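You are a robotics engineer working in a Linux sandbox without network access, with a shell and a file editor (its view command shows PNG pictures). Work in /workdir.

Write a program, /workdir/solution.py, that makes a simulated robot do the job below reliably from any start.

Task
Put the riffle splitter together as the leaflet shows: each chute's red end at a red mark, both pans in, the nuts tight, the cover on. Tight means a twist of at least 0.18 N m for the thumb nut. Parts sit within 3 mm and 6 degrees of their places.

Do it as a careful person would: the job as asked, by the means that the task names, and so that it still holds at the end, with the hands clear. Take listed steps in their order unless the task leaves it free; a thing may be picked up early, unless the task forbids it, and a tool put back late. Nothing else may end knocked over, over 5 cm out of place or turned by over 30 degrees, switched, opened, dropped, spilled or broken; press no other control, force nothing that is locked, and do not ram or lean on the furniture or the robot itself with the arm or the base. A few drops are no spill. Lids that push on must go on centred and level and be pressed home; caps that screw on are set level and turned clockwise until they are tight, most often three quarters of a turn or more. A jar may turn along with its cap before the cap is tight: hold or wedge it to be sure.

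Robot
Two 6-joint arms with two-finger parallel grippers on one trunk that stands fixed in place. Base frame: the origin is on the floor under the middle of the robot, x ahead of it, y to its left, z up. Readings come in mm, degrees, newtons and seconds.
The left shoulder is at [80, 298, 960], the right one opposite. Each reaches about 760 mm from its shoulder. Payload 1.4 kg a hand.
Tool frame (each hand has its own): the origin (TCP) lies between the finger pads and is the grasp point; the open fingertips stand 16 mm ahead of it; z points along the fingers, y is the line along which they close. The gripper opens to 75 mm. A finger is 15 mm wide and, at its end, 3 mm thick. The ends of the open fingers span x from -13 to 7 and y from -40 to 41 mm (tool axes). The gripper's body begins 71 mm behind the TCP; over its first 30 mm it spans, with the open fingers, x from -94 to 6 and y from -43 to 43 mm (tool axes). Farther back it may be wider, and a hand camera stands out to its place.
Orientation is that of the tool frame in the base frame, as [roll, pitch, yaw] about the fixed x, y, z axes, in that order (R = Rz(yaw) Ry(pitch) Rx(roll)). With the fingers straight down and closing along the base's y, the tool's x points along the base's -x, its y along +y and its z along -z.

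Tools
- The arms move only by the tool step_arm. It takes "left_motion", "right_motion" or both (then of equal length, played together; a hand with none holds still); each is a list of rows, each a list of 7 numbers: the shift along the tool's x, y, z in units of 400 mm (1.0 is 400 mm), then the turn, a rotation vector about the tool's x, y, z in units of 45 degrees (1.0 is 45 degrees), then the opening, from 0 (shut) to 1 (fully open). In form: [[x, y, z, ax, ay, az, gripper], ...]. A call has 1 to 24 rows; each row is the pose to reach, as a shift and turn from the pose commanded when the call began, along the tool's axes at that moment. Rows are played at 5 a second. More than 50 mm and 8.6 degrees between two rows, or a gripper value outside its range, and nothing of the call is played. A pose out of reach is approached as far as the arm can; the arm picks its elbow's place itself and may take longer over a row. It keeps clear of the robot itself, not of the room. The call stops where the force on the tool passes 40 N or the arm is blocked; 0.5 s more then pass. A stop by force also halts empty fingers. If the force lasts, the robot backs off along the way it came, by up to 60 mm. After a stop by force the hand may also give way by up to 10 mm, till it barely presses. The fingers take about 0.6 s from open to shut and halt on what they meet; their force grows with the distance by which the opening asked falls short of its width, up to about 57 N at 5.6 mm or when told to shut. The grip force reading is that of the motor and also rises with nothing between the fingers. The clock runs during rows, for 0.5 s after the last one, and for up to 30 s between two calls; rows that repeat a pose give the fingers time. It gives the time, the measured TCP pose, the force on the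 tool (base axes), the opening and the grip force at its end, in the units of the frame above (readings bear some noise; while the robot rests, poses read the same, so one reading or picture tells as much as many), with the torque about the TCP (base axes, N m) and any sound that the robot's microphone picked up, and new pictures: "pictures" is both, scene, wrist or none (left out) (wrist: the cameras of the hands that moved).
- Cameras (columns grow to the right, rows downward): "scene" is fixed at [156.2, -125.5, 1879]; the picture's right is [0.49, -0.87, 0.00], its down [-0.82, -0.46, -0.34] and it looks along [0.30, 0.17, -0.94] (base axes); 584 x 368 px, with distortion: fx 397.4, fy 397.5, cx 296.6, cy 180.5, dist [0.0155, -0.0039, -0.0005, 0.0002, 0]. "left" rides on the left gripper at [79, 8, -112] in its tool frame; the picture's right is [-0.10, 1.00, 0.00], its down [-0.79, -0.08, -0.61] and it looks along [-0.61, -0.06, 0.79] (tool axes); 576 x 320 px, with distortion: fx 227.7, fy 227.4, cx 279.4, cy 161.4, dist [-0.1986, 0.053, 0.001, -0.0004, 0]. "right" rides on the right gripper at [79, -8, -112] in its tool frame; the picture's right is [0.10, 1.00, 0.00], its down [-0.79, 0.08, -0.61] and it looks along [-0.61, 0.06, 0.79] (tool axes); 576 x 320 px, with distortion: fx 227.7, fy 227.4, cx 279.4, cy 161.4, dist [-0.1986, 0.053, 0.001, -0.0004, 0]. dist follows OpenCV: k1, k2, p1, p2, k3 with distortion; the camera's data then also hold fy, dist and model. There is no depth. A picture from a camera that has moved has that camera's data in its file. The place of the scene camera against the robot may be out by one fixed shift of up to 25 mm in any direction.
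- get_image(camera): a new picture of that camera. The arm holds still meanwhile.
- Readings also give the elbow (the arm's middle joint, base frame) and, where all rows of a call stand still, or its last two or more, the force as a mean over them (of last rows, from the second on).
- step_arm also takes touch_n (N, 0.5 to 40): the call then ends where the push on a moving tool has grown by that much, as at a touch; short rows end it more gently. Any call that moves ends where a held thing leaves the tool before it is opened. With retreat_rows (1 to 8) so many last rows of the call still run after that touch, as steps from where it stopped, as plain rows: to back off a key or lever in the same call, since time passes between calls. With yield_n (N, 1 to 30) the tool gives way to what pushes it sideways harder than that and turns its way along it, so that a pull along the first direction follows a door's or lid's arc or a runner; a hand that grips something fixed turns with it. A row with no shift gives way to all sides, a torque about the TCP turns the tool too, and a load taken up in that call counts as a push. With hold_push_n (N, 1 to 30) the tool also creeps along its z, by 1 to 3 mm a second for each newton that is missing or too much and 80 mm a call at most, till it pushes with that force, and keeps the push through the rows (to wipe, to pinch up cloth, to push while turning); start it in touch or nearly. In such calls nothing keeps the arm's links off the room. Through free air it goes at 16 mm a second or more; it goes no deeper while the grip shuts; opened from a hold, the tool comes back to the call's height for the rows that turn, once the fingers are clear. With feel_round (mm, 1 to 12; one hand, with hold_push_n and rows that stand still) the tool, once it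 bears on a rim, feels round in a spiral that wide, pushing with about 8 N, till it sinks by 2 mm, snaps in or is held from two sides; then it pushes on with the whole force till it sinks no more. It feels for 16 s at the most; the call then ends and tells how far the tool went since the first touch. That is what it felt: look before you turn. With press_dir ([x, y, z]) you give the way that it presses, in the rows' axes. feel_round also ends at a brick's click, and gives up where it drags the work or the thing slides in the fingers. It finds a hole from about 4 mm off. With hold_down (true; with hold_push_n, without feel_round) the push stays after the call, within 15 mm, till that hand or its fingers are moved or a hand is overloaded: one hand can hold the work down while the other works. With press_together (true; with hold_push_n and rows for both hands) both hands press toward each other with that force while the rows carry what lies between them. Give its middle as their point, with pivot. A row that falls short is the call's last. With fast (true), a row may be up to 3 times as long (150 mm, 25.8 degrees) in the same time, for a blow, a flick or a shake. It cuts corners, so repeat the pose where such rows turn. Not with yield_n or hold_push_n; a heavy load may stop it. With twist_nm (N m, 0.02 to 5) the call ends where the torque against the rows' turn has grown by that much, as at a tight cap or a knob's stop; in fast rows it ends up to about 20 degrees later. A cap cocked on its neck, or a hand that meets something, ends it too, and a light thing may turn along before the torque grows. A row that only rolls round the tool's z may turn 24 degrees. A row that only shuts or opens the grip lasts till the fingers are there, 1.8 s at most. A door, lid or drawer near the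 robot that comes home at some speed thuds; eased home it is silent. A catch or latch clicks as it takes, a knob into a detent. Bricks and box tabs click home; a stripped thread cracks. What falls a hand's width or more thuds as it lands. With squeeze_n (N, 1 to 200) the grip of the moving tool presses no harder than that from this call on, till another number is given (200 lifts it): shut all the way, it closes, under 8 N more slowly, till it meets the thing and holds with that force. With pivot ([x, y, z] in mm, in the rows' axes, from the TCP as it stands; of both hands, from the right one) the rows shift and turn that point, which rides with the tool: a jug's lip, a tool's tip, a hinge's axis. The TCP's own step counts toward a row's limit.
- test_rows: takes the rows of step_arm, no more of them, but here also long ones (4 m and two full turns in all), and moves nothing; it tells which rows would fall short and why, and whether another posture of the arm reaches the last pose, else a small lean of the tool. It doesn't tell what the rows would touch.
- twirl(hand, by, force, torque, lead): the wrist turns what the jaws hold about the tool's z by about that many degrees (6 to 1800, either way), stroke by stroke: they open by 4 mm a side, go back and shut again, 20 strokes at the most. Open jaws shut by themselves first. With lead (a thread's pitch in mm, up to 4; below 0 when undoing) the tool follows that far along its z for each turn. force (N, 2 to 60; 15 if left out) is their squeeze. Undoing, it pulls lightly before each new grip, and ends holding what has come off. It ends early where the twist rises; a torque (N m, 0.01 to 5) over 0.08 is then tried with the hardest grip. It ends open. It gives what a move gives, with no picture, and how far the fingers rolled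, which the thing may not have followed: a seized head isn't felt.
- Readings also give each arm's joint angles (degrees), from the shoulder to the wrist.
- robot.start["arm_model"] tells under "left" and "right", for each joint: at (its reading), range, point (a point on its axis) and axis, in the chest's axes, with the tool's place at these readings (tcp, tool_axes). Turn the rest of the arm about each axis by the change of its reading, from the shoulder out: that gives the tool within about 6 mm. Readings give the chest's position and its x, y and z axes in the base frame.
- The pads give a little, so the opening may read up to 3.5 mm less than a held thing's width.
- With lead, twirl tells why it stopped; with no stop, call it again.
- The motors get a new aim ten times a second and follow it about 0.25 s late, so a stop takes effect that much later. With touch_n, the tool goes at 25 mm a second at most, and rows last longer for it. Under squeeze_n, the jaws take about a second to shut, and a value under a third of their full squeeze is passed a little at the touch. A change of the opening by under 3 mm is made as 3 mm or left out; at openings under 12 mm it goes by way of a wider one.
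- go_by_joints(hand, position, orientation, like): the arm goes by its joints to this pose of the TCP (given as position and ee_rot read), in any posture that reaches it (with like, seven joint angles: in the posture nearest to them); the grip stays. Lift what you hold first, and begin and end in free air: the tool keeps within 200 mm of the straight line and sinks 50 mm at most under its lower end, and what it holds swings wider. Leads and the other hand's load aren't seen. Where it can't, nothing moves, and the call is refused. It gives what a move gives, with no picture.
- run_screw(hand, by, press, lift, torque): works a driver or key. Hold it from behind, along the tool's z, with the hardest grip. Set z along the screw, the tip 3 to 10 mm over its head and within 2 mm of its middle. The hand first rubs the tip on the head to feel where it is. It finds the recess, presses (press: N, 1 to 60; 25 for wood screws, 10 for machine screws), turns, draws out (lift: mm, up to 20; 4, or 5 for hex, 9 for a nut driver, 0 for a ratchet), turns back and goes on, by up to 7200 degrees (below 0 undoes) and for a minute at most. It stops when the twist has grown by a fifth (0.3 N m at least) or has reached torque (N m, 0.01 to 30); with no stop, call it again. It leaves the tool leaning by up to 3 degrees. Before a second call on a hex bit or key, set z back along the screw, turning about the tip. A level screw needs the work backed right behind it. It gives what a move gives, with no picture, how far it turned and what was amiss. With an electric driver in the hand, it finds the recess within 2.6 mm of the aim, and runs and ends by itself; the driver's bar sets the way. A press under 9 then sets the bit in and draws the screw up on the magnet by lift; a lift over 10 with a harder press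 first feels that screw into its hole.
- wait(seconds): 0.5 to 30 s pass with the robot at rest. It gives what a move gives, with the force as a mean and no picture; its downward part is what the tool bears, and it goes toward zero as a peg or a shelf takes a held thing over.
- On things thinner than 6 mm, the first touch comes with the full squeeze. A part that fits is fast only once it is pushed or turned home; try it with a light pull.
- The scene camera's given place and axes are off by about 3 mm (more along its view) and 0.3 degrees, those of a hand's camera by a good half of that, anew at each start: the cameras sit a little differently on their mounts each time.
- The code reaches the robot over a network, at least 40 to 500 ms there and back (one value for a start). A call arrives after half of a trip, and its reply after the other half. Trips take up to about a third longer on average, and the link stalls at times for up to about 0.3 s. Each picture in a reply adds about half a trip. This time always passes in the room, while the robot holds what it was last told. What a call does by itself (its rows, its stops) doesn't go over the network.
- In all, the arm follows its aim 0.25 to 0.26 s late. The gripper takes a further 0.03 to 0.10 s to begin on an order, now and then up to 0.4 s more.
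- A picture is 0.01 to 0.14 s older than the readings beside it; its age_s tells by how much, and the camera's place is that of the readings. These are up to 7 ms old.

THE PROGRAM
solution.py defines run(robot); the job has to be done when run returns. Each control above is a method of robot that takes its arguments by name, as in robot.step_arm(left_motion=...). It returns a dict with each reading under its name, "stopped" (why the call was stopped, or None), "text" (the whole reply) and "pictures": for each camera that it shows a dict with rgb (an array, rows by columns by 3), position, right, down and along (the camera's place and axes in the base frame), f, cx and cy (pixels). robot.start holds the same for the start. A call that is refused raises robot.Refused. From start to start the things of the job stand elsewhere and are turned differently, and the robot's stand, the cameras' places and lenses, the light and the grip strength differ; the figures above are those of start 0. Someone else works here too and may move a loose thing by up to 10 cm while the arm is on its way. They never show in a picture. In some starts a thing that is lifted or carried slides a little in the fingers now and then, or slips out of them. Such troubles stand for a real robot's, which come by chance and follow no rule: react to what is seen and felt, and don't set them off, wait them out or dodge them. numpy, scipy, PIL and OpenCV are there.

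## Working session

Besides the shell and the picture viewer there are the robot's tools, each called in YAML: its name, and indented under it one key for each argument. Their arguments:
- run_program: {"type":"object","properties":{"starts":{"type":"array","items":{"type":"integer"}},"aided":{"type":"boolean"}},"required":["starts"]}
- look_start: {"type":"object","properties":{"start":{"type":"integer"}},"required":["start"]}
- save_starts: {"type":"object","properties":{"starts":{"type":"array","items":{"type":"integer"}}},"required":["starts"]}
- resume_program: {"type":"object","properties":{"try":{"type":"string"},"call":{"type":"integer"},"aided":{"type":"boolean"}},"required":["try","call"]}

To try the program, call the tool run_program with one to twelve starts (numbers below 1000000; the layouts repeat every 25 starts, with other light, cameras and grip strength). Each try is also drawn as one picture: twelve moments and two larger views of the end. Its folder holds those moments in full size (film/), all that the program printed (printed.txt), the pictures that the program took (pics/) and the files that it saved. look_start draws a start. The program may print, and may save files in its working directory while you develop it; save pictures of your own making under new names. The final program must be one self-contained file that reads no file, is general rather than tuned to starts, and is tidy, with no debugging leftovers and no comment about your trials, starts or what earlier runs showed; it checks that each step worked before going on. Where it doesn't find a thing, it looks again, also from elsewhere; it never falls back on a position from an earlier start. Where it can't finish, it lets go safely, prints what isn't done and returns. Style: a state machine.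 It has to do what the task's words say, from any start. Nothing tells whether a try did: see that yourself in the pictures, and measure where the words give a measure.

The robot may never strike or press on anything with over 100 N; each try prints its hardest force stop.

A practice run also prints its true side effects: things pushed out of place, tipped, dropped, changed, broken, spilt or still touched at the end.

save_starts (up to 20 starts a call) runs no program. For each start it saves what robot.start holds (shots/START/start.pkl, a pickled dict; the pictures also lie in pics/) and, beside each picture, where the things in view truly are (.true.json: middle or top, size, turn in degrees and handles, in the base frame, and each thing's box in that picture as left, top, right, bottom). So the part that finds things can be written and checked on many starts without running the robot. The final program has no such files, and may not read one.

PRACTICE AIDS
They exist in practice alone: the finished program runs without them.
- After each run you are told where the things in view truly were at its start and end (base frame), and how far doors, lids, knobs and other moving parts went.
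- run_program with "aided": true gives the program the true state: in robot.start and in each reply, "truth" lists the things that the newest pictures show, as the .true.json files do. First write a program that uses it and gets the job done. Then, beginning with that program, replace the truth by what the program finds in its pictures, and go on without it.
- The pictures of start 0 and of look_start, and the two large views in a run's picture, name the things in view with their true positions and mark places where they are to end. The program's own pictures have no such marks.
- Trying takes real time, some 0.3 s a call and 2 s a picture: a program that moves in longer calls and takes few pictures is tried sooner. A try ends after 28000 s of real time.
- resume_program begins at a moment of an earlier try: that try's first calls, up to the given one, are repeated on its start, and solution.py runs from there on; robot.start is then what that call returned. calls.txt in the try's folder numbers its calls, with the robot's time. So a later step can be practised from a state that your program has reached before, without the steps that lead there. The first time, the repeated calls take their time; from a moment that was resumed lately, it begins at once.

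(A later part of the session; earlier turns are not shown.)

```bash
cd /workdir; ls; wc -l src/*.py; cat solution.py; cat dev.py; cat devlog.py; cat lg.sh
```

```text
__pycache__
ba0.py
bundle.py
cmp.py
dev.py
devinit.py
devlog.py
explib.py
f1.py
f2.py
f3.py
f4.py
k0.py
k1.py
k2.py
lg.sh
mock.py
multi.py
obs.py
old_hands.py
pics
replay.py
rp.py
runs
shots
show.py
sol_full.py
solution.py
src
src_v1
src_v2
start0
t1.py
t10.py
t11.py
t12.py
t13.py
t14.py
t15.py
t16.py
t17.py
t18.py
t19.py
t2.py
t20.py
t21.py
t22.py
t23.py
t24.py
t25.py
t26.py
t27.py
t28.py
t29.py
t3.py
t30.py
t31.py
t32.py
t33.py
t34.py
t35.py
t36.py
t37.py
t38.py
t39.py
t39b.py
t4.py
t40.py
t41.py
t42.py
t43.py
t44.py
t45.py
t5.py
t6.py
t7.py
t8.py
t9.py
tmp
topmap.py
vis0.py
zoom.py
   114 src/a_geo.py
   154 src/b_shape.py
   135 src/c_parts.py
    54 src/d_kin.py
   100 src/e_view.py
   270 src/f_belief.py
   175 src/f_find.py
    56 src/g_grips.py
   314 src/h_arm.py
   241 src/i_plan.py
   182 src/j_eyes.py
   279 src/k_hands.py
    81 src/l_nuts.py
   215 src/m_job.py
  2370 total
exec(open('/workdir/dev.py').read()); exec(open('/workdir/devlog.py').read())
def run(robot):
    robot=ROB[0]=Logged(robot); J=Job(robot)
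    try: J.run()
    except Exception:
        import traceback; note('CRASH',traceback.format_exc()); print('CRASH')
    dump_state(J)
import os; os.environ["OPENBLAS_NUM_THREADS"]="1"
import glob, pickle, sys, time, json, os
for _f in sorted(glob.glob('/workdir/src/*.py')): exec(compile(open(_f).read(), _f, 'exec'))
np.set_printoptions(precision=2, suppress=True, linewidth=200)
def cam_of(pic):
    T=np.eye(4); T[:3,:3]=Rotation.from_matrix(np.array([pic['right'],pic['down'],pic['along']]).T).as_matrix(); T[:3,3]=pic['position']; return T
def tool_of(rep,side):
    T=np.eye(4); T[:3,:3]=Rotation.from_euler('xyz',rep[side+'_ee_rot'],degrees=True).as_matrix(); T[:3,3]=rep[side+'_position']; return T
SIGN=dict(left=1,right=-1)
def qof(r,side): return joints_for(SIGN[side],tool_of(r,side))
def new_belief(r0):
    B=Belief(740.)
    for side in SIGN:
        Limb(B,SIGN[side],inv(tool_of(r0,side))@cam_of(r0['pictures'][side]))
    return B
def draw(B,view,limb,found=None,sc=2,parts=None):
    im=cv2.resize((255*(view.rgb/255)**.75).clip(0,255).astype(np.uint8),None,fx=sc,fy=sc,interpolation=cv2.INTER_CUBIC)
    cam=limb.camera()[0]
    def dot(p,c,r=1.0): cv2.circle(im,tuple(np.round(((p+.5)*sc-.5)*16).astype(int)),int(16*r),c,-1,cv2.LINE_AA,4)
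    if found is None:
        for part in parts or B.parts:
            pts,n,k=part.edges(view,cam)
            for p in view.project(apply(inv(cam)@part.where(),pts)): dot(p,(0,255,0))
    for part,pts,n,goals,w,sig,*_ in found or []:
        px=view.project(apply(inv(cam)@part.where(),pts)); m=np.sum((goals-px)*n,1)
        for p,g,ww,mm in zip(px,goals,w,m):
            dot(p,(0,255,0) if ww>0 and abs(mm)<1 else (255,255,0) if ww>0 else (255,0,255))
    return im
KIND={'splitter frame':'frame','chute':'chute','catch pan':'pan','hopper':'hopper','dust cover':'cover','thumb nut':'nut'}
def truth_parts(start):
    out={}
    for f in glob.glob(f'/workdir/shots/{start%25}/pics/*.true.json'):
        for t in json.load(open(f))['things']:
            if t['name'] in KIND: out[(KIND[t['name']],*t['centre'][:2])]=t['yaw']
    return [(k,flat(x,y,0,(yaw+90 if k=='chute' else wrap(yaw+90,180)))) for (k,x,y),yaw in out.items()]
def ortho(v,T,pose,xs,ys,z,res):
    X,Y=np.meshgrid(np.arange(xs[1],xs[0],-res),np.arange(ys[1],ys[0],-res),indexing='ij')
    P=apply(inv(T)@pose,np.c_[X.ravel(),Y.ravel(),np.full(X.size,z)]); px=v.project(P).reshape(*X.shape,2)
    im=cv2.remap(v.rgb.astype(np.float32),px.astype(np.float32),None,cv2.INTER_CUBIC)
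    return (255*(im.clip(0,255)/255)**.75).astype(np.uint8)
def grid(im,xs,ys,res,step=10):
    im=im.copy()
    for x in range(int(np.ceil(xs[0]/step))*step,int(xs[1])+1,step):
        r=int(round((xs[1]-x)/res)); cv2.line(im,(0,r),(12,r),(0,255,0),1); cv2.putText(im,str(x),(14,r+4),0,.4,(0,255,0),1)
        for y in range(int(np.ceil(ys[0]/step))*step,int(ys[1])+1,step): cv2.circle(im,(int(round((ys[1]-y)/res)),r),1,(0,255,0),-1)
    for y in range(int(np.ceil(ys[0]/step))*step,int(ys[1])+1,step):
        c=int(round((ys[1]-y)/res)); cv2.putText(im,str(y),(c-12,im.shape[0]-4),0,.4,(0,255,0),1)
    return im
ROOM=pickle.load(open('/workdir/tmp/room.pkl','rb'))
def room_of(st):
    r=ROOM[st%25]; F=[T for k,T in truth_parts(st) if k=='frame'][0]
    w=Shape(2000); w.box((r['back'],r['back']+100),(-900,900),(0,900),NOTHING,False); w.box((0,900),(r['right']-100,r['right']),(0,900),NOTHING,False)
    return w, flat(r['leaf'] or r['back']-140,F[1,3],0,0)
def load_pic(f):
    from PIL import Image
    p=json.load(open(f[:-4]+'.json')); p['rgb']=np.array(Image.open(f).convert('RGB')); p.setdefault('f',p.get('fx')); return p
PAL=np.array([(0,0,0),(40,80,255),(190,190,190),(0,255,0),(130,80,30),(255,0,0)],np.uint8)
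def mount_of(st,side):
    r0=pickle.load(open(f'/workdir/shots/{st%25}/start.pkl','rb')); return inv(tool_of(r0,side))@cam_of(r0['pictures'][side])
# dev-only: a robot wrapper that logs, and overlays of every observation
class Logged:
    def __init__(self, robot):
        self.r=robot; self.start=robot.start; self.Refused=robot.Refused; self.n=0; self.t=0; self.clock=robot.start['clock']; self.last=robot.start
        self.tape=open('tape.pkl','wb'); pickle.dump(dict(robot.start),self.tape)
    def __getattr__(self, name):
        f=getattr(self.r,name)
        def call(**k):
            t=time.time(); rep=f(**k); self.t+=time.time()-t; self.n+=1; self.clock=rep.get('clock',self.clock); self.last=rep
            pickle.dump({a:(b if a!='pictures' or not b else {c:{**p,'rgb':None} for c,p in b.items()}) for a,b in rep.items() if a!='truth'},self.tape); self.tape.flush()
            if rep.get('stopped'): note('STOPPED',rep['stopped'][:90])
            for key in rep:
                if key not in self.start and key not in ('stopped','text','pictures') and 'mean' not in key and 'allow a turn' not in key and key!='taken' and not key.lstrip().startswith('stop'): note('KEY',key,str(rep[key])[:90])
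            return rep
        return call
LOG=open(os.environ.get('DEVLOG','log.txt'),'w'); ROB=[None]; SHOT=[0]; T0=time.time(); OBS=os.environ.get('DEVOBS','obs')
def note(*a):
    print(f'[{ROB[0].n} {ROB[0].clock:.0f}s {time.time()-T0:.0f}r]' if ROB[0] else '',*[np.round(x,2) if isinstance(x,(np.ndarray,float)) else x for x in a],file=LOG,flush=True)
def snap(B,view,limb,found,tag=''):
    os.makedirs(OBS,exist_ok=True); SHOT[0]+=1
    im=draw(B,view,limb,found)[::-1,::-1,::-1].copy(); cv2.putText(im,f'{SHOT[0]} {tag}',(5,25),0,.8,(0,255,255),2)
    cv2.imwrite(f'{OBS}/{SHOT[0]:03d}.jpg',im,[1,85])
    note('pic',SHOT[0],tag,' '.join(f'{p.kind[:2]}:{p.shown}/{p.match:.2f}' for p,*_ in found))
def which_start():
    return int(os.getcwd().split('start')[-1].split('_')[0])
def dump_state(E,name='state.pkl'):
    pickle.dump(dict(parts=[(p.kind,p.where()) for p in E.belief.parts],bench=(E.bench.pose,E.bench.half),errors=[a.errors for a in E.arms],height=E.belief.height,leaflet=E.belief.walls[1][1],label=E.label_votes,seen=E.bench.seen.astype(np.uint8),bare=E.bench.bare.astype(np.uint8)),open(name,'wb'))
def dump_job(J,state):
    """State at the start of each state, so that a try can be resumed there."""
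    if state.name not in ('CHOOSE','TAKE','FIT','TIGHTEN','SEARCH','PUSH','RECOVER','INSPECT','SET_DOWN'): return
    os.makedirs('states',exist_ok=True)
    shared={id(s):('shape',k) for k,s in SHAPES.items()}; shared[id(J.robot)]=('robot',)
    class P(pickle.Pickler):
        def persistent_id(self,o): return shared.get(id(o))
        def reducer_override(self,o):
            if isinstance(o,type) and o.__name__ in OWN: return str,('@'+o.__name__,)
            if type(o).__name__ in OWN and not isinstance(o,type):
                if isinstance(o,tuple): return list,(['@'+type(o).__name__,*o],)
                return dict,(),None,None,iter([('@',type(o).__name__),*[(k,v) for k,v in vars(o).items() if k not in('picture','reply')]])
            return NotImplemented
    try:
        tight=J.tight; J.tight=[J.belief.parts.index(n) for n in tight if n in J.belief.parts]; fails=J.failures; J.failures=Counter()
        with open(f'states/{ROB[0].n:04d}_{state.name}.pkl','wb') as f: P(f).dump(J)
    except Exception as e: note('dump failed',repr(e))
    J.tight=tight; J.failures=fails
OWN={'Job','Belief','Arm','Part','Bench','Shape','Seat','Move','Grip'}
def load_job(path,robot):
    class U(pickle.Unpickler):
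        def persistent_load(self,p): return SHAPES[p[1]] if p[0]=='shape' else robot
    seen={}
    def fix(o):
        if id(o) in seen: return seen[id(o)][0]
        if isinstance(o,dict) and '@' in o:
            n=object.__new__(globals()[o['@']]); seen[id(o)]=n,o
            for k,v in o.items():
                if k!='@': setattr(n,k,fix(v))
            return n
        if isinstance(o,list) and o and isinstance(o[0],str) and o[0][0]=='@': n=globals()[o[0][1:]](*map(fix,o[1:]))
        elif type(o) in (list,tuple): n=type(o)(map(fix,o))
        else: return o
        seen[id(o)]=n,o; return n
    J=fix(U(open(path,'rb')).load()); J.tight={J.belief.parts[i] for i in J.tight}
    for a in J.arms: a.picture=None
    return J
#!/bin/bash
# lg.sh RUN START [grep pattern] [width] [from] [to] [max lines]
echo "## $2"; grep -vE " pic |stops so far|KEY stopped in" /workdir/runs/$1_start$2/log.txt | grep -E "${3:-.}" | sed -E 's/^\[([0-9]+) [0-9]+s [0-9]+r\]/\1/; s/ +/ /g; s/\[ /[/g; s/ \]/]/g' | awk -v a=${5:-0} -v b=${6:-99999} '$1+0>=a && $1+0<=b' | cut -c1-${4:-150} | head -${7:-50}
```

```bash
cd /workdir; cat src/h_arm.py src/k_hands.py
```

```text
# ---------------------------------------------------------------- moving an arm
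# Each joint trails its command by a sag, and by a play against the way it last moved; commands lead by as much.
# Both have a fixed part (degrees) and one that grows with the lever of the hand's weight (degrees per metre).

SAG = np.array([[0, .18, -.35, 0, .03, -.03], [0, .84, -.87, 1.07, 1.4, 0]])
PLAY = np.array([[.28, .17, .39, .58, .59, .61], [0, 2.87, 1.43, 3.32, 7.88, 0]])
ROUGH = np.array([.1, .22, .32, .28, .13, .14])             # degrees by which the lag varies from move to move
STIFFNESS = np.radians([80, 80, 80, 10, 10, 10])            # N m per degree
HAND_MIDDLE = (-30, 0, -110)
WEIGHT = dict(chute=.75, pan=2.05, hopper=3.2, cover=1.7, nut=.1)       # N
RUB_PRESS, RUB_ROWS = 1.8, 22                               # N, and rows between two checks
JOINT_SETS = [np.array(chosen, bool) for chosen in product((0, 1), repeat=6)][1:]
DETOURS = ((30, 0, 0), (55, 0, 0), (100, 0, 0), (45, 25, 0), (70, 45, 0), (130, 70, 0), (20, 70, 0), (190, 130, 0),
           (25, 0, 70), (25, 0, -70), (40, 30, 120), (40, 30, -120))                  # up, back, to the left
FULL_WIDTH = 75.0


class Trouble(Exception):
    """A step did not work out; the scene has to be looked at again."""


def read_pose(reply, side):
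    T = shift(*reply[side + '_position'])
    T[:3, :3] = Rotation.from_euler('xyz', reply[side + '_ee_rot'], degrees=True).as_matrix()
    return T


def camera_pose(picture):
    T = shift(*picture['position'])
    T[:3, :3] = Rotation.from_matrix(np.array([picture['right'], picture['down'], picture['along']]).T).as_matrix()
    return T


def blend(A, B, share):
    return nudge(A, gap(A, B) * share)


def eased(count):
    """Shares of a way that starts briskly and ends slowly."""
    t = np.arange(1, count + 1) / count
    return t * (1 + t - t * t) if count > 2 else t


class Arm(Limb):
    def __init__(self, robot, belief, side):
        self.robot, self.side = robot, side
        mount = inv(read_pose(robot.start, side)) @ camera_pose(robot.start['pictures'][side])
        super().__init__(belief, 1 if side == 'left' else -1, mount)
        self.heading, self.trim, self.chance = np.zeros(6), np.zeros(6), np.random.default_rng(0)
        self.take(robot.start)
        self.command, self.opening = self.q.copy(), self.width
        self.parked, self.fixed, self.strained, self.grip = False, False, False, None

    # -- talking to the robot

    def take(self, reply):
        q = joints_for(self.sign, read_pose(reply, self.side))
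        listed = np.array(reply[self.side + '_joint angles'], float)[[0, 1, 3, 4, 5, 6]]
        self.read(q if np.abs(q - listed).max() < 1 else listed, self.heading)
        self.width, self.reply = reply[self.side + '_width'], reply
        self.picture = (reply.get('pictures') or {}).get(self.side)

    def view(self):
        picture = self.picture or self.robot.get_image(camera=self.side)['pictures'][self.side]
        self.picture = None
        return View(picture, self.mount(), self.width)

    def send(self, commands, openings=None, look=False, **options):
        """Plays joint commands, one a row."""
        openings = np.broadcast_to(self.opening if openings is None else openings, len(commands))
        rows, last = [], self.command
        for command, opening in zip(np.clip(commands, LIMITS[:, 0] + 1, LIMITS[:, 1] - 1), openings):
            step = gap(chain(self.sign, last)[0], chain(self.sign, command)[0])
            count = int(max(np.linalg.norm(step[:3]) / 44, np.linalg.norm(step[3:]) / 7.6)) + 1
            rows += [(q, opening) for q in np.linspace(last, command, count + 1)[1:]]
            last = command
        while rows:
            batch, rows = rows[:24], rows[24:]
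            back, motion = inv(chain(self.sign, self.command)[0]), []
            for q, opening in batch:
                T = back @ chain(self.sign, q)[0]
                motion.append(np.r_[T[:3, 3] / 400, rotvec(T) / 45, np.clip(opening / FULL_WIDTH, 0, 1)].tolist())
            if look and not rows:
                options['pictures'] = 'wrist'
            reply = self.robot.step_arm(**{self.side + '_motion': motion}, **options)
            self.command, self.opening = batch[-1][0], float(batch[-1][1])
            for arm in self.belief.limbs:
                arm.take(reply)
            if reply['stopped'] or any('out of reach' in key for key in reply):
                self.command, self.trim = self.q.copy(), np.zeros(6)
                raise Trouble('the %s arm stopped: %s' % (self.side, reply['stopped'] or 'out of reach'))

    def levers(self, q, point):
        """The lever in metres about each joint of a weight at this point of the tool."""
        tool, axes, points = chain(self.sign, q)
        return np.sum(axes * np.cross(apply(tool, point) - points, EZ), 1) / 1000

    def lag(self, q, heading):
        load, own = self.load(), self.levers(q, HAND_MIDDLE)
        bend = WEIGHT[load.kind] * self.levers(q, apply(load.pose, load.shape.middle)) / STIFFNESS if load else 0
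        return self.trim + bend + SAG[0] + SAG[1] * own + heading * (PLAY[0] + PLAY[1] * np.abs(own) + 0.1 * np.abs(bend))

    def follow(self, path, free=True, press=0.0, **options):
        """Leads the joints through the readings of path, and by press beyond; free says that nothing is touched at its end."""
        before, slack = self.q, self.q + self.lag(self.q, 0.8 * self.heading) if self.strained else self.command
        at, command, commands, first = before, slack, [], np.zeros(6)
        for q in path:
            moving = np.abs(q - at) > 0.03
            self.heading = np.where(moving, np.sign(q - at), self.heading)
            first = np.where((first == 0) & moving, self.heading, first) if len(commands) < 3 else first
            command, at = np.where(moving, q + self.lag(q, self.heading), command), np.where(moving, q, at)
            commands.append(command)
        taut = before + self.lag(before, 0.8 * first)
        taut, self.strained = np.where(first * (taut - slack) > 0, taut, slack), not free
        self.send(np.array([taut] + commands + commands[-1:]) + press, **options)
        moved = self.q - before
        self.trim = self.trim * np.exp(-np.linalg.norm(moved) / 25)
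        if free:
            miss = np.clip(self.command - self.q - self.lag(self.q, self.heading), -0.8, 0.8)
            self.trim += 0.35 * miss * ((moved * self.heading > 0.03) | (miss * self.heading > 0))

    def fingers(self, opening, **options):
        self.send([self.command], opening, **options)

    # -- what the hand may meet

    def load(self):
        return next((part for part in self.belief.parts if part.holder is self), None)

    def gripping(self):
        """Whether the shut fingers are as far apart as the grip is wide."""
        return max(0.9, self.grip.width - 4.5) < self.width < self.grip.width + 2.5

    def pieces(self, pose, width):
        load = self.load()
        return hand_pieces(self.sign, pose, width) + ([(load.shape, pose @ load.pose)] if load else [])

    def obstacles(self, *without):
        others = [piece for arm in self.belief.limbs if arm is not self for piece in arm.pieces(arm.where(), arm.width)]
        parts = [(part.shape, part.where()) for part in self.belief.parts if part not in without and not isinstance(part.holder, Limb)]
        return others + parts + self.belief.walls + self.belief.unknown

    def room(self, poses):
        return joint_room(self.joints(poses))

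    # -- long ways

    def leg(self, a, b, pace):
        """Readings from a to b, about pace mm apart."""
        way = gap(self.where(a), self.where(b))
        count = int(max(np.linalg.norm(way[:3]), 5 * np.linalg.norm(way[3:]), 4 * np.abs(b - a).max()) / pace) + 1
        return [a + (b - a) * share for share in eased(count)]

    def waypoints(self, goal):
        """Readings to choose a way from, and for each the end (0 or 1) that it is a short step from."""
        nodes, ends = [self.q, goal], [-1, -1]
        for end in (0, 1):
            pose = self.where(nodes[end])
            home = unit([*(np.array([60, 300 * self.sign]) - pose[:2, 3]), 0])
            for up, back, aside in DETOURS:
                nodes.append(self.joints(shift(*(home * back + up * EZ + aside * EY)) @ pose))
                ends.append(end)
        for share, rise in self.chance.uniform((0, 20), (1, 200), (70, 2)):
            between = self.where(self.q + (goal - self.q) * share)
            nodes.append(self.joints(nudge(between, self.chance.normal((-rise / 2, 0, rise, 0, 0, 0), (50, 40, 0, 5, 10, 12)))))
            ends.append(-1)
        keep = [i for i, q in enumerate(nodes) if i < 2 or joint_room(q) > 1.5]
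        return np.array([nodes[i] for i in keep]), np.array(ends)[keep]

    def route(self, goal, width):
        """Readings along the shortest way to goal that keeps clear of everything."""
        obstacles, width = self.obstacles(), max(width, self.width)

        def room(q, enough):
            return clearance(self.pieces(self.where(q), width), obstacles, enough)

        def clear(a, b, margin):
            steps = self.leg(a, b, 16)[:-1]
            return all(room(q, margin) >= margin for q in steps[2::4] + steps[::4] + steps[1::2])

        for wanted in (22, 14, 14, 8, 8):
            nodes, ends = self.waypoints(goal)
            rooms = np.array([room(q, wanted) for q in nodes])
            margins = np.full((len(nodes), len(nodes)), float(wanted))
            for end in (0, 1):
                margins[end, ends == end] = margins[ends == end, end] = min(rooms[end], 14) - 3
            if np.abs(goal - self.q).max() < 8:
                margins[0, 1] = min(*rooms[:2], 14) - 3
            costs = np.linalg.norm((nodes[:, None] - nodes) * (7, 6, 5, 4, 3, 3), axis=2) + 40
            costs[np.minimum.outer(rooms, rooms) < margins] = 0
            known = set()
            for _ in range(120):
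                onward = dijkstra(costs.T, indices=1, return_predecessors=True)[1]
                if onward[0] < 0:
                    break
                legs = [(0, onward[0])]
                while legs[-1][1] != 1:
                    legs.append((legs[-1][1], onward[legs[-1][1]]))
                for i, j in set(legs) - known:
                    if not clear(nodes[i], nodes[j], margins[i, j]):
                        costs[i, j] = 0
                        break
                    known.add((i, j))
                else:
                    return [q for i, j in legs for q in self.leg(nodes[i], nodes[j], 36)]
        raise Trouble('no free way for the %s arm' % self.side)

    def viewpoint(self, point, yaw, lean, distance):
        """The free pose that points the fingers at point most nearly in this way."""
        obstacles = self.obstacles()
        options = product(range(-90, 91, 15), range(0, 56, 8), (1, 1.3, 1.7, 2.2))
        for y, l, k in sorted(options, key=lambda o: abs(o[0] - yaw) / 30 + abs(o[1] - lean) / 15 + 2 * o[2]):
            pose = hold(point, y, l) @ shift(z=-k * distance)
            if self.room(pose) > 4 and clearance(self.pieces(pose, self.width), obstacles, 28) >= 28:
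                return pose
        raise Trouble('no place for the %s camera' % self.side)

    def travel(self, pose, opening=None, look=False):
        if self.room(pose) < 0:
            raise Trouble("out of the %s arm's reach" % self.side)
        path = self.route(self.joints(pose), opening or 0)
        self.parked = False
        self.follow(path, openings=opening, look=look)

    def park(self):
        if not self.parked:
            self.travel(hold((250, 420 * self.sign, 250), 0, 0))
            self.parked = True

    # -- short ways

    def glide(self, goal, pace=6, **options):
        """Goes straight to goal, about pace mm a row, or as far as the arm reaches."""
        here = self.where()
        way = gap(here, goal)
        count = int(max(np.linalg.norm(way[:3]), np.linalg.norm(way[3:]) * 4) / pace) + 1
        path = list(takewhile(lambda q: joint_room(q) > 0, (self.joints(blend(here, goal, s)) for s in eased(count))))
        self.follow(path or [self.q], **options)

    def rise(self, height, **options):
        """Goes straight up, drawing back only as far as the reach demands."""
        here = self.where()
        home = unit([*(np.array([60, 300 * self.sign]) - here[:2, 3]), 0])
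        goals = [shift(*(home * back + height * EZ)) @ here for back in (0, 3, 6, 10, 15, 25)]
        self.glide(next((goal for goal in goals if self.room(goal) > 1), goals[0]), 8, **options)


class Guide:
    """Steers a pose that rides on the tool, or on the part in it, to goals that are given on another part."""

    def __init__(self, arm, carrier, point, base, tolerance):
        self.arm, self.carrier, self.point, self.base, self.tolerance = arm, carrier, point, base, np.array(tolerance)

    def where(self):
        return inv(self.base.where()) @ self.carrier.where() @ self.point

    def tool(self, goal):
        return self.base.where() @ goal @ inv(self.carrier.where() @ self.point) @ self.arm.where()

    def miss(self, goal):
        """The way to goal, along the goal's axes."""
        return gap(inv(goal) @ self.where(), np.eye(4))

    def outlook(self, goal, q):
        """The miss that is left at the readings q, and how it shrinks with each joint, both in tolerances."""
        arm, local = self.arm, inv(self.base.where() @ goal)
        pose = local @ arm.where(q) @ inv(arm.where()) @ self.carrier.where() @ self.point
        _, axes, points = chain(arm.sign, q + arm.hidden())
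        rates = twists(axes @ local[:3, :3].T, apply(local, points - arm.belief.height * EZ) - pose[:3, 3])
        return gap(pose, np.eye(4)) / self.tolerance, rates / self.tolerance[:, None]

    def steer(self, goal, **options):
        """One short step to goal, made with those joints that promise to end nearest to it."""
        def solve(miss, rates, chosen):
            rates = rates * chosen
            return np.linalg.solve(rates.T @ rates + 0.005 * np.eye(6), rates.T @ miss)

        def cost(miss, step):
            return miss @ miss + np.sum((rates * ROUGH * np.where(step * arm.heading > 0, 0.3, 0.7) * (step != 0)) ** 2)

        arm = self.arm
        wanted, rates = self.outlook(goal, arm.q)
        steps = sorted((solve(wanted, rates, chosen) for chosen in JOINT_SETS), key=lambda step: cost(wanted - rates @ step, step))
        steps = [step + solve(*self.outlook(goal, arm.q + step), step != 0) for step in steps[:6]] + steps
        steps = list(islice((step for step in steps if joint_room(arm.q + step) > 0), 6)) or [np.zeros(6)]
        best = min(steps, key=lambda step: cost(self.outlook(goal, arm.q + step)[0], step))
        arm.follow(arm.leg(arm.q, arm.q + best, 2.5), **options)

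    def height(self):
        return self.where()[2, 3]

    def settle(self, goal, slack, tries=5):
        """Steers until each part of the miss is within slack."""
< truncated lines 294-313 >
...p], free=False, press=press)
            note('    rub', sweep, round(fast[-1], 1), before[:3].round(1), self.miss(at(0, 0))[:3].round(1))  # DEV


# ---------------------------------------------------------------- handling the parts

SLOP = dict(chute=(.3, 1.5, .3), pan=(2, 1.5, 1), hopper=(3, 1.5, 1), nut=(.5, 3, .5), cover=(1, 2, 1.5))   # degrees in the fingers
SWEEPS = ((3.5, 6), (4.5, 8), (3, 5), (5, 9), (4, 7), (6, 9))           # how far to rub, slowly one way and fast the other
UNLIMITED = 200                                                       # the squeeze that stands for the full one


class Hands(Eyes):
    """Takes parts, sets them down and fits them, watching each through the hand's camera."""

    def confirm(self, arm, part):
        """Makes sure that a part is still where it was seen."""
        self.belief.loosen(part.index, RESTING * 9)
        self.review(arm, self.look(arm))
        if part.holder is self.frame and part.match < 0.2 < part.shown / 80:
            self.lose(part, arm)
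        if part not in self.belief.parts:
            raise Trouble('the %s is not where it was' % part.kind)

    def look_at_load(self, arm, watcher=None, slide=1.0):
        """Looks at a held part, which may have slid between the pads."""
        load = arm.load()
        if not arm.gripping():
            raise Trouble('the %s has slipped' % load.kind)
        self.belief.loosen(load.index, about(inv(load.pose), spread(slide, .05, slide, *SLOP[load.kind])))
        view = self.look(watcher or arm)
        if not watcher:
            self.refit(load, view, arm, about(inv(load.pose), spread(4, .05, 4, .5, 7, .5)))
        note('  held', gap(SAME, arm.grip.pose @ load.pose).round(1), load.shown, load.match)  # DEV

    def take(self, part, arm, grip):
        guide, seen = Guide(arm, arm, SAME, part, (2, 1.2, 1.5, 1.5, 2.5, 1.5)), part.where()

        def above(height):
            return inv(part.where()) @ shift(z=height) @ part.where() @ grip.pose

        self.use(arm)
        arm.travel(guide.tool(above(HOVER)), grip.opening, look=True)
        self.confirm(arm, part)
        if np.abs(gap(seen, part.where())).max() > 14:
            raise Trouble('the %s has been moved' % part.kind)
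        guide.settle(above(HOVER), (14, 14, 18, 9, 9, 9), 2)
        guide.steer(above(20))
        guide.settle(above(20), (5, 3, 5, 4, 5, 4), 2)
        guide.steer(grip.pose, look=True)
        self.look(arm)
        guide.settle(grip.pose, (2.5, 2.5, 2.5, 2.5, 4, 2.5), 3)
        miss = guide.miss(grip.pose)
        arm.grip = grip
        arm.fingers(0, squeeze_n=UNLIMITED)
        note('  take', miss.round(1), 'width', arm.width, part.shown, part.match)  # DEV
        if not arm.gripping():
            arm.fingers(grip.opening)
            raise Trouble('the fingers missed the %s' % part.kind)
        tool = grip.pose @ nudge(SAME, -miss * (1, 0, 1, 0, 1, 0))
        part.source, part.seat = part.where(), None
        part.put(arm, arm.where() @ inv(tool), about(tool, spread(1.2, .15, 1.2, *SLOP[part.kind])))
        arm.rise(HOVER, look=True)
        self.look_at_load(arm, slide=0.5)

    def let_go(self, arm, opening, holder, pose, doubt):
        """Opens the fingers and lifts them off; the part is expected at pose on its new holder."""
        part = arm.load()
        arm.fingers(opening)
        part.put(holder, holder.where() @ pose if holder else pose, doubt)
        if holder:
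            self.unchecked.append(part)
        arm.rise(HOVER, look=True)

    def set_down(self, move):
        arm, place = move.arm, shift(*move.goal[:3, 3])
        guide = Guide(arm, move.part, inv(move.goal) @ place, Part(self.belief, None, place, None), (2, 2, 1, 1, 1, 2))
        arm.travel(guide.tool(shift(z=HOVER)), look=True)
        self.look_at_load(arm, slide=2)
        guide.steer(shift(z=9))
        guide.settle(shift(z=6), (4, 4, 4, 2.5, 2.5, 4), 2)
        guide.steer(shift(z=-2.5), free=False)
        note('  down', guide.miss(SAME).round(1))  # DEV
        rest = place @ flat(*guide.where()[:2, 3], 0, yaw_of(guide.where())) @ inv(guide.point)
        self.let_go(arm, move.grip.opening, None, rest, about(guide.point, ON_BENCH))
        self.confirm(arm, move.part)

    def guide_load(self, move, point, tolerance):
        """A guide for that point of the load which is to end at point on the frame."""
        return Guide(move.arm, move.part, inv(move.goal) @ shift(*point), self.frame, tolerance)

    def bring(self, guide, goal):
        """Carries the load to goal over the frame, and looks at both."""
        guide.arm.travel(guide.tool(goal), look=True)
        self.look_at_load(guide.arm, slide=2)
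        if self.frame.match < 0.25 < self.frame.shown / 160:
            self.belief.loosen(self.frame.index, spread(15, 15, 0, 0, 0, 4))
            guide.arm.fixed = False
            raise Trouble('the frame is not where it was')

    def fit_chute(self, move):
        """Dips the chute's near corner into the slot, then levels it, and lets it drop the last bit."""
        slot = move.goal[1, 3]
        guide = self.guide_load(move, (-CHUTE_END, slot, SLOT_FLOOR), (1.3, .4, 1.8, 1, 2, .7))
        gate = -1.5 * np.sign(slot) * (abs(slot) > 4 * SLOT_PITCH)          # a tower stands close by each end slot

        def at(x, y, z, pitch=10):
            return shift(x - CHUTE_END, slot + y, z) @ ry(-pitch)

        self.bring(guide, at(3, gate, 128))
        for _, sweep in SWEEPS:
            if guide.height() > SHELF_TOP - 6:
                guide.settle(at(3, gate, 120), (5, 1.4 if gate else 2.4, 10, 3, 4, 2.5), 4)
                guide.steer(at(3, gate, 99), free=False)
                guide.rub(lambda x, y: at(3, gate + y, SHELF_TOP - 3), (0, sweep), SHELF_TOP - 6, 1)
            if guide.height() < SHELF_TOP - 6:
                guide.settle(at(3, 0, 97), (2.2, .7, 3.5, 1.5, 3, 1), 3)
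                guide.steer(at(3, 0, 83), free=False)
                guide.rub(lambda x, y: at(3 + x, y, RAIL_TOP - 3), (3, sweep), RAIL_TOP - 4, 1)
                note('  dip', guide.miss(at(3, 0, 82)).round(1))  # DEV
            if guide.height() < RAIL_TOP - 3:
                guide.steer(at(-3, 0, 82, 8), free=False)
                guide.steer(at(-2, 0, 76, 0), free=False)
                note('  level', guide.miss(at(-2, 0, 76, 0)).round(1))  # DEV
                if apply(guide.where(), 2 * CHUTE_END * EX)[2] < RAIL_TOP - 5.5:
                    return self.let_go(move.arm, move.grip.width + 9, self.frame, move.goal, spread(1, 1, 3, 2, 2, 1))
            move.arm.glide(guide.tool(at(3, gate, max(guide.height() + 9, 102))), look=True)
            self.look_at_load(move.arm)
        raise Trouble('the chute does not go into its slot')

    def fit_pan(self, move):
        """Sets the pan's front end into the bay first, then lowers the end that is held and centres the whole."""
        end, side = grip_end(move.goal, move.grip), np.sign(move.goal[0, 3])
        front = move.goal[:3, 3] - end * PAN_END * EY
        guide, back = self.guide_load(move, front, (.7, 1, 1.5, .8, 1.5, .6)), max(move.along, 9)
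        whole = Guide(move.arm, move.part, SAME, self.frame, (.5, 1, 1.5, .8, 1.5, .7))

        def at(x, y, z, slope):
            return shift(*front) @ shift(side * x, end * y, z) @ rx(end * slope)

        self.bring(guide, at(10, back, 30, 8))
        for x in (1, 0, 2.5, -1, 1, 3):
            guide.steer(at(x + 1, back, 16, 8), look=True)
            self.look_at_load(move.arm, slide=0.3)
            guide.settle(at(x, back, 13, 8), (1.5, 3, 3.5, 2, 2.5, 1.2), 4)
            guide.steer(at(x, back, 0, 8), free=False, look=True)
            self.look_at_load(move.arm, slide=0.3)
            note('  front', guide.miss(at(0, back, 0, 8)).round(1))  # DEV
            if guide.height() < RIM_TOP - 3:
                break
        else:
            raise Trouble('the pan does not go into its bay')
        if not move.along:
            guide.steer(at(0, -2, 1.5, 4.5), free=False)
        rest = at(0, move.along, 0, pan_slope(move.along)) @ inv(guide.point)
        for _ in range(4):
            whole.steer(shift(z=3) @ rest, free=False, look=True)
            self.look_at_load(move.arm, slide=0.3)
            whole.settle(shift(z=2.5) @ rest, (1, 3, 2.5, 1.5, 4, 1), 4)
            whole.steer(rest, free=False)
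            note('  rest', whole.miss(rest).round(1))  # DEV
            if abs(whole.miss(rest)[0]) < 1.5 and abs(whole.miss(rest)[5]) < 1.5:
                break
        sideways = (whole.where()[:3, 3] - rest[:3, 3]) * (1, 1, 0)
        self.let_go(move.arm, move.grip.width + RELEASE, self.frame, shift(*sideways) @ rest, spread(2, 2, 2, 1.5, 2, 1))

    def push_pan(self, pan, goal, end, push):
        """Pushes a pan along its bay with the fingertips until it drops in."""
        arm = push.arm
        guide = Guide(arm, arm, push.tip, self.frame, (.8, .8, 1.5, 3, 3, 3))

        def at(back, up=0):
            return push.place @ shift(0, end * back, up)

        self.use(arm)
        arm.travel(guide.tool(at(end * pan.pose[1, 3] + 12, HOVER)), PUSH_OPENING, look=True)
        self.look(arm)
        guide.steer(at(end * pan.pose[1, 3] + 12, 15))
        guide.settle(at(end * pan.pose[1, 3] + 8), (2, 5, 3, 5, 5, 5), 3)
        self.unchecked.append(pan)
        for along in (40, 10, 0, -1.5, -3, -5):
            if along < end * pan.pose[1, 3] - 1.5:
                arm.glide(guide.tool(at(along)), 3, free=False, look=True)
                reached = min(end * (guide.where()[1, 3] - push.place[1, 3]), end * pan.pose[1, 3])
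                front = goal[:3, 3] - end * PAN_END * EY
                pose = shift(*front) @ shift(y=end * max(reached, -2)) @ rx(end * pan_slope(reached)) @ shift(*-front) @ goal
                pan.put(self.frame, self.frame.where() @ pose, spread(2, 2.5, 1.5, 1, 1, 1.2))
                self.look(arm)
                note('  pushed', along, round(reached, 1), gap(goal, pan.pose).round(1), pan.shown, pan.match)  # DEV
        arm.glide(guide.tool(at(14, 4)))
        arm.rise(HOVER, look=True)

    def thread(self, guide, at, sweep):
        """Lowers a hole of the load over a stud, along at(z, x, y); says whether it is on."""
        guide.steer(at(STUD_TOP + 8), look=True)
        self.look_at_load(guide.arm, slide=0.3)
        guide.settle(at(STUD_TOP + 4), 2 * guide.tolerance, 4)
        guide.steer(at(STUD_TOP - 6), free=False)
        guide.rub(lambda x, y: at(STUD_TOP - 2, x, y), sweep, STUD_TOP - 6)
        guide.steer(at(STUD_TOP - 11), free=False, look=True)
        self.look_at_load(guide.arm, slide=0.3)
        note('  on stud', guide.miss(at(STUD_TOP)).round(1))  # DEV
        return self.on_stud(guide)

    @staticmethod
    def on_stud(guide):
        x, y, z = guide.where()[:3, 3]
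        return z < STUD_TOP - 4.3 and np.hypot(x, abs(y) - STUD_Y) < 6

    def fit_hopper(self, move):
        """Threads the near ear onto its stud, then swings the far ear onto the other while the free hand watches."""
        arm, end = move.arm, grip_end(move.goal, move.grip)
        watcher = next(other for other in self.arms if other is not arm)
        near, far = (self.guide_load(move, (0, k * STUD_Y, SHELF_TOP), tolerance)
                     for k, tolerance in ((end, (.45, .45, 1.5, .6, .8, .6)), (-end, (.6, 1.5, 1.5, .6, .8, .3))))

        def at(z, x=0, y=0, slope=4.5, yaw=0):
            return shift(x, end * STUD_Y + y, z) @ rz(yaw) @ rx(-end * slope)

        def beyond(slope, x=0, y=0):
            return at(119, 0, y, slope, np.degrees(end * x / (2 * STUD_Y))) @ shift(y=-2 * end * STUD_Y)

        self.bring(near, at(150))
        self.look_at(watcher, apply(self.frame.where(), (0, -end * STUD_Y, STUD_TOP)), 40 * end, 24, 70)
        for slow, fast in 2 * SWEEPS:
            if not (self.on_stud(near) or self.thread(near, at, (slow, fast))):
                continue
            for _ in range(3):
                self.look_at_load(arm, watcher, 0.1)
                note('  far ear', far.miss(beyond(4)).round(1))  # DEV
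                if np.all(np.abs(far.miss(beyond(4))[[0, 2, 4]]) < (2.5, 6, 2.5)):
                    break
                far.steer(beyond(4), free=False)
            far.steer(beyond(1), free=False)
            far.rub(lambda y, x: beyond(2, x, y), (slow, 1.6 * fast), STUD_TOP - 7)
            far.steer(beyond(0), free=False)
            self.look_at_load(arm, watcher, 0.1)
            note('  far in', far.miss(beyond(0)).round(1), near.height())  # DEV
            if self.on_stud(far) and self.on_stud(near):
                break
        else:
            raise Trouble('the hopper does not go onto the studs')
        near.steer(at(SHELF_TOP - 2, slope=0), free=False)
        self.let_go(arm, move.grip.width + RELEASE, self.frame, move.goal, spread(1, 1, 3, 1, 2, .5))
        self.look(watcher)

    def fit_nut(self, move):
        """Lowers the nut over its stud until it rests on the thread."""
        guide = self.guide_load(move, move.goal[:3, 3], (.45, .45, 1.5, 1.2, 1.2, 4))

        def at(z, x=0, y=0):
            return shift(x, move.goal[1, 3] + y, z)

        self.bring(guide, at(160))
        if not any(self.thread(guide, at, sweep) for sweep in 2 * SWEEPS):
            raise Trouble('the nut does not go onto its stud')
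        self.let_go(move.arm, move.grip.width + RELEASE, self.frame, move.goal, spread(1, 1, 3, 2, 2, .1))

    def fit_cover(self, move):
        """Dips one corner of the cover's plug into the hopper, slides it into the hopper's corner, and levels it."""
        arm, whole = move.arm, self.guide_load(move, move.goal[:3, 3], (.5, .5, 1.5, .5, .8, .4))
        self.bring(whole, shift(z=COVER_SEAT + HOVER))
        for (i, j), sweep in zip(2 * ((1, 1), (-1, -1), (1, -1), (-1, 1)), SWEEPS):
            corner = self.guide_load(move, (i * PLUG[0], j * PLUG[1], COVER_SEAT), (1.2, 1.2, 1.5, .6, 1, .4))

            def at(out, z, slant):
                return shift(i * (PLUG[0] + out), j * (PLUG[1] + out), COVER_SEAT + z) @ ry(5 * i * slant) @ rx(-2.5 * j * slant)

            corner.steer(at(-5, 17, 1), look=True)
            self.look_at_load(arm, slide=0.3)
            corner.settle(at(-5, 13, 1), (2.5, 2.5, 3, 1.2, 2, .7), 3)
            corner.steer(at(-5, 1, 1), free=False)
            corner.steer(at(7, 1, 1), free=False)
            corner.steer(at(5, -3, 0), free=False)
            note('  corner', corner.miss(at(0, 0, 0)).round(1), whole.height())  # DEV
            whole.rub(lambda x, y: shift(x, y, COVER_SEAT), sweep, COVER_SEAT + 1)
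            whole.steer(shift(z=COVER_SEAT - 4), free=False, look=True)
            self.look_at_load(arm, slide=0.3)
            note('  cover', whole.miss(shift(z=COVER_SEAT)).round(1))  # DEV
            if whole.height() < COVER_SEAT + 2.5:
                break
        self.let_go(arm, move.grip.width + RELEASE, self.frame, move.goal, spread(2, 2, 3, 1, 2, 1))
```

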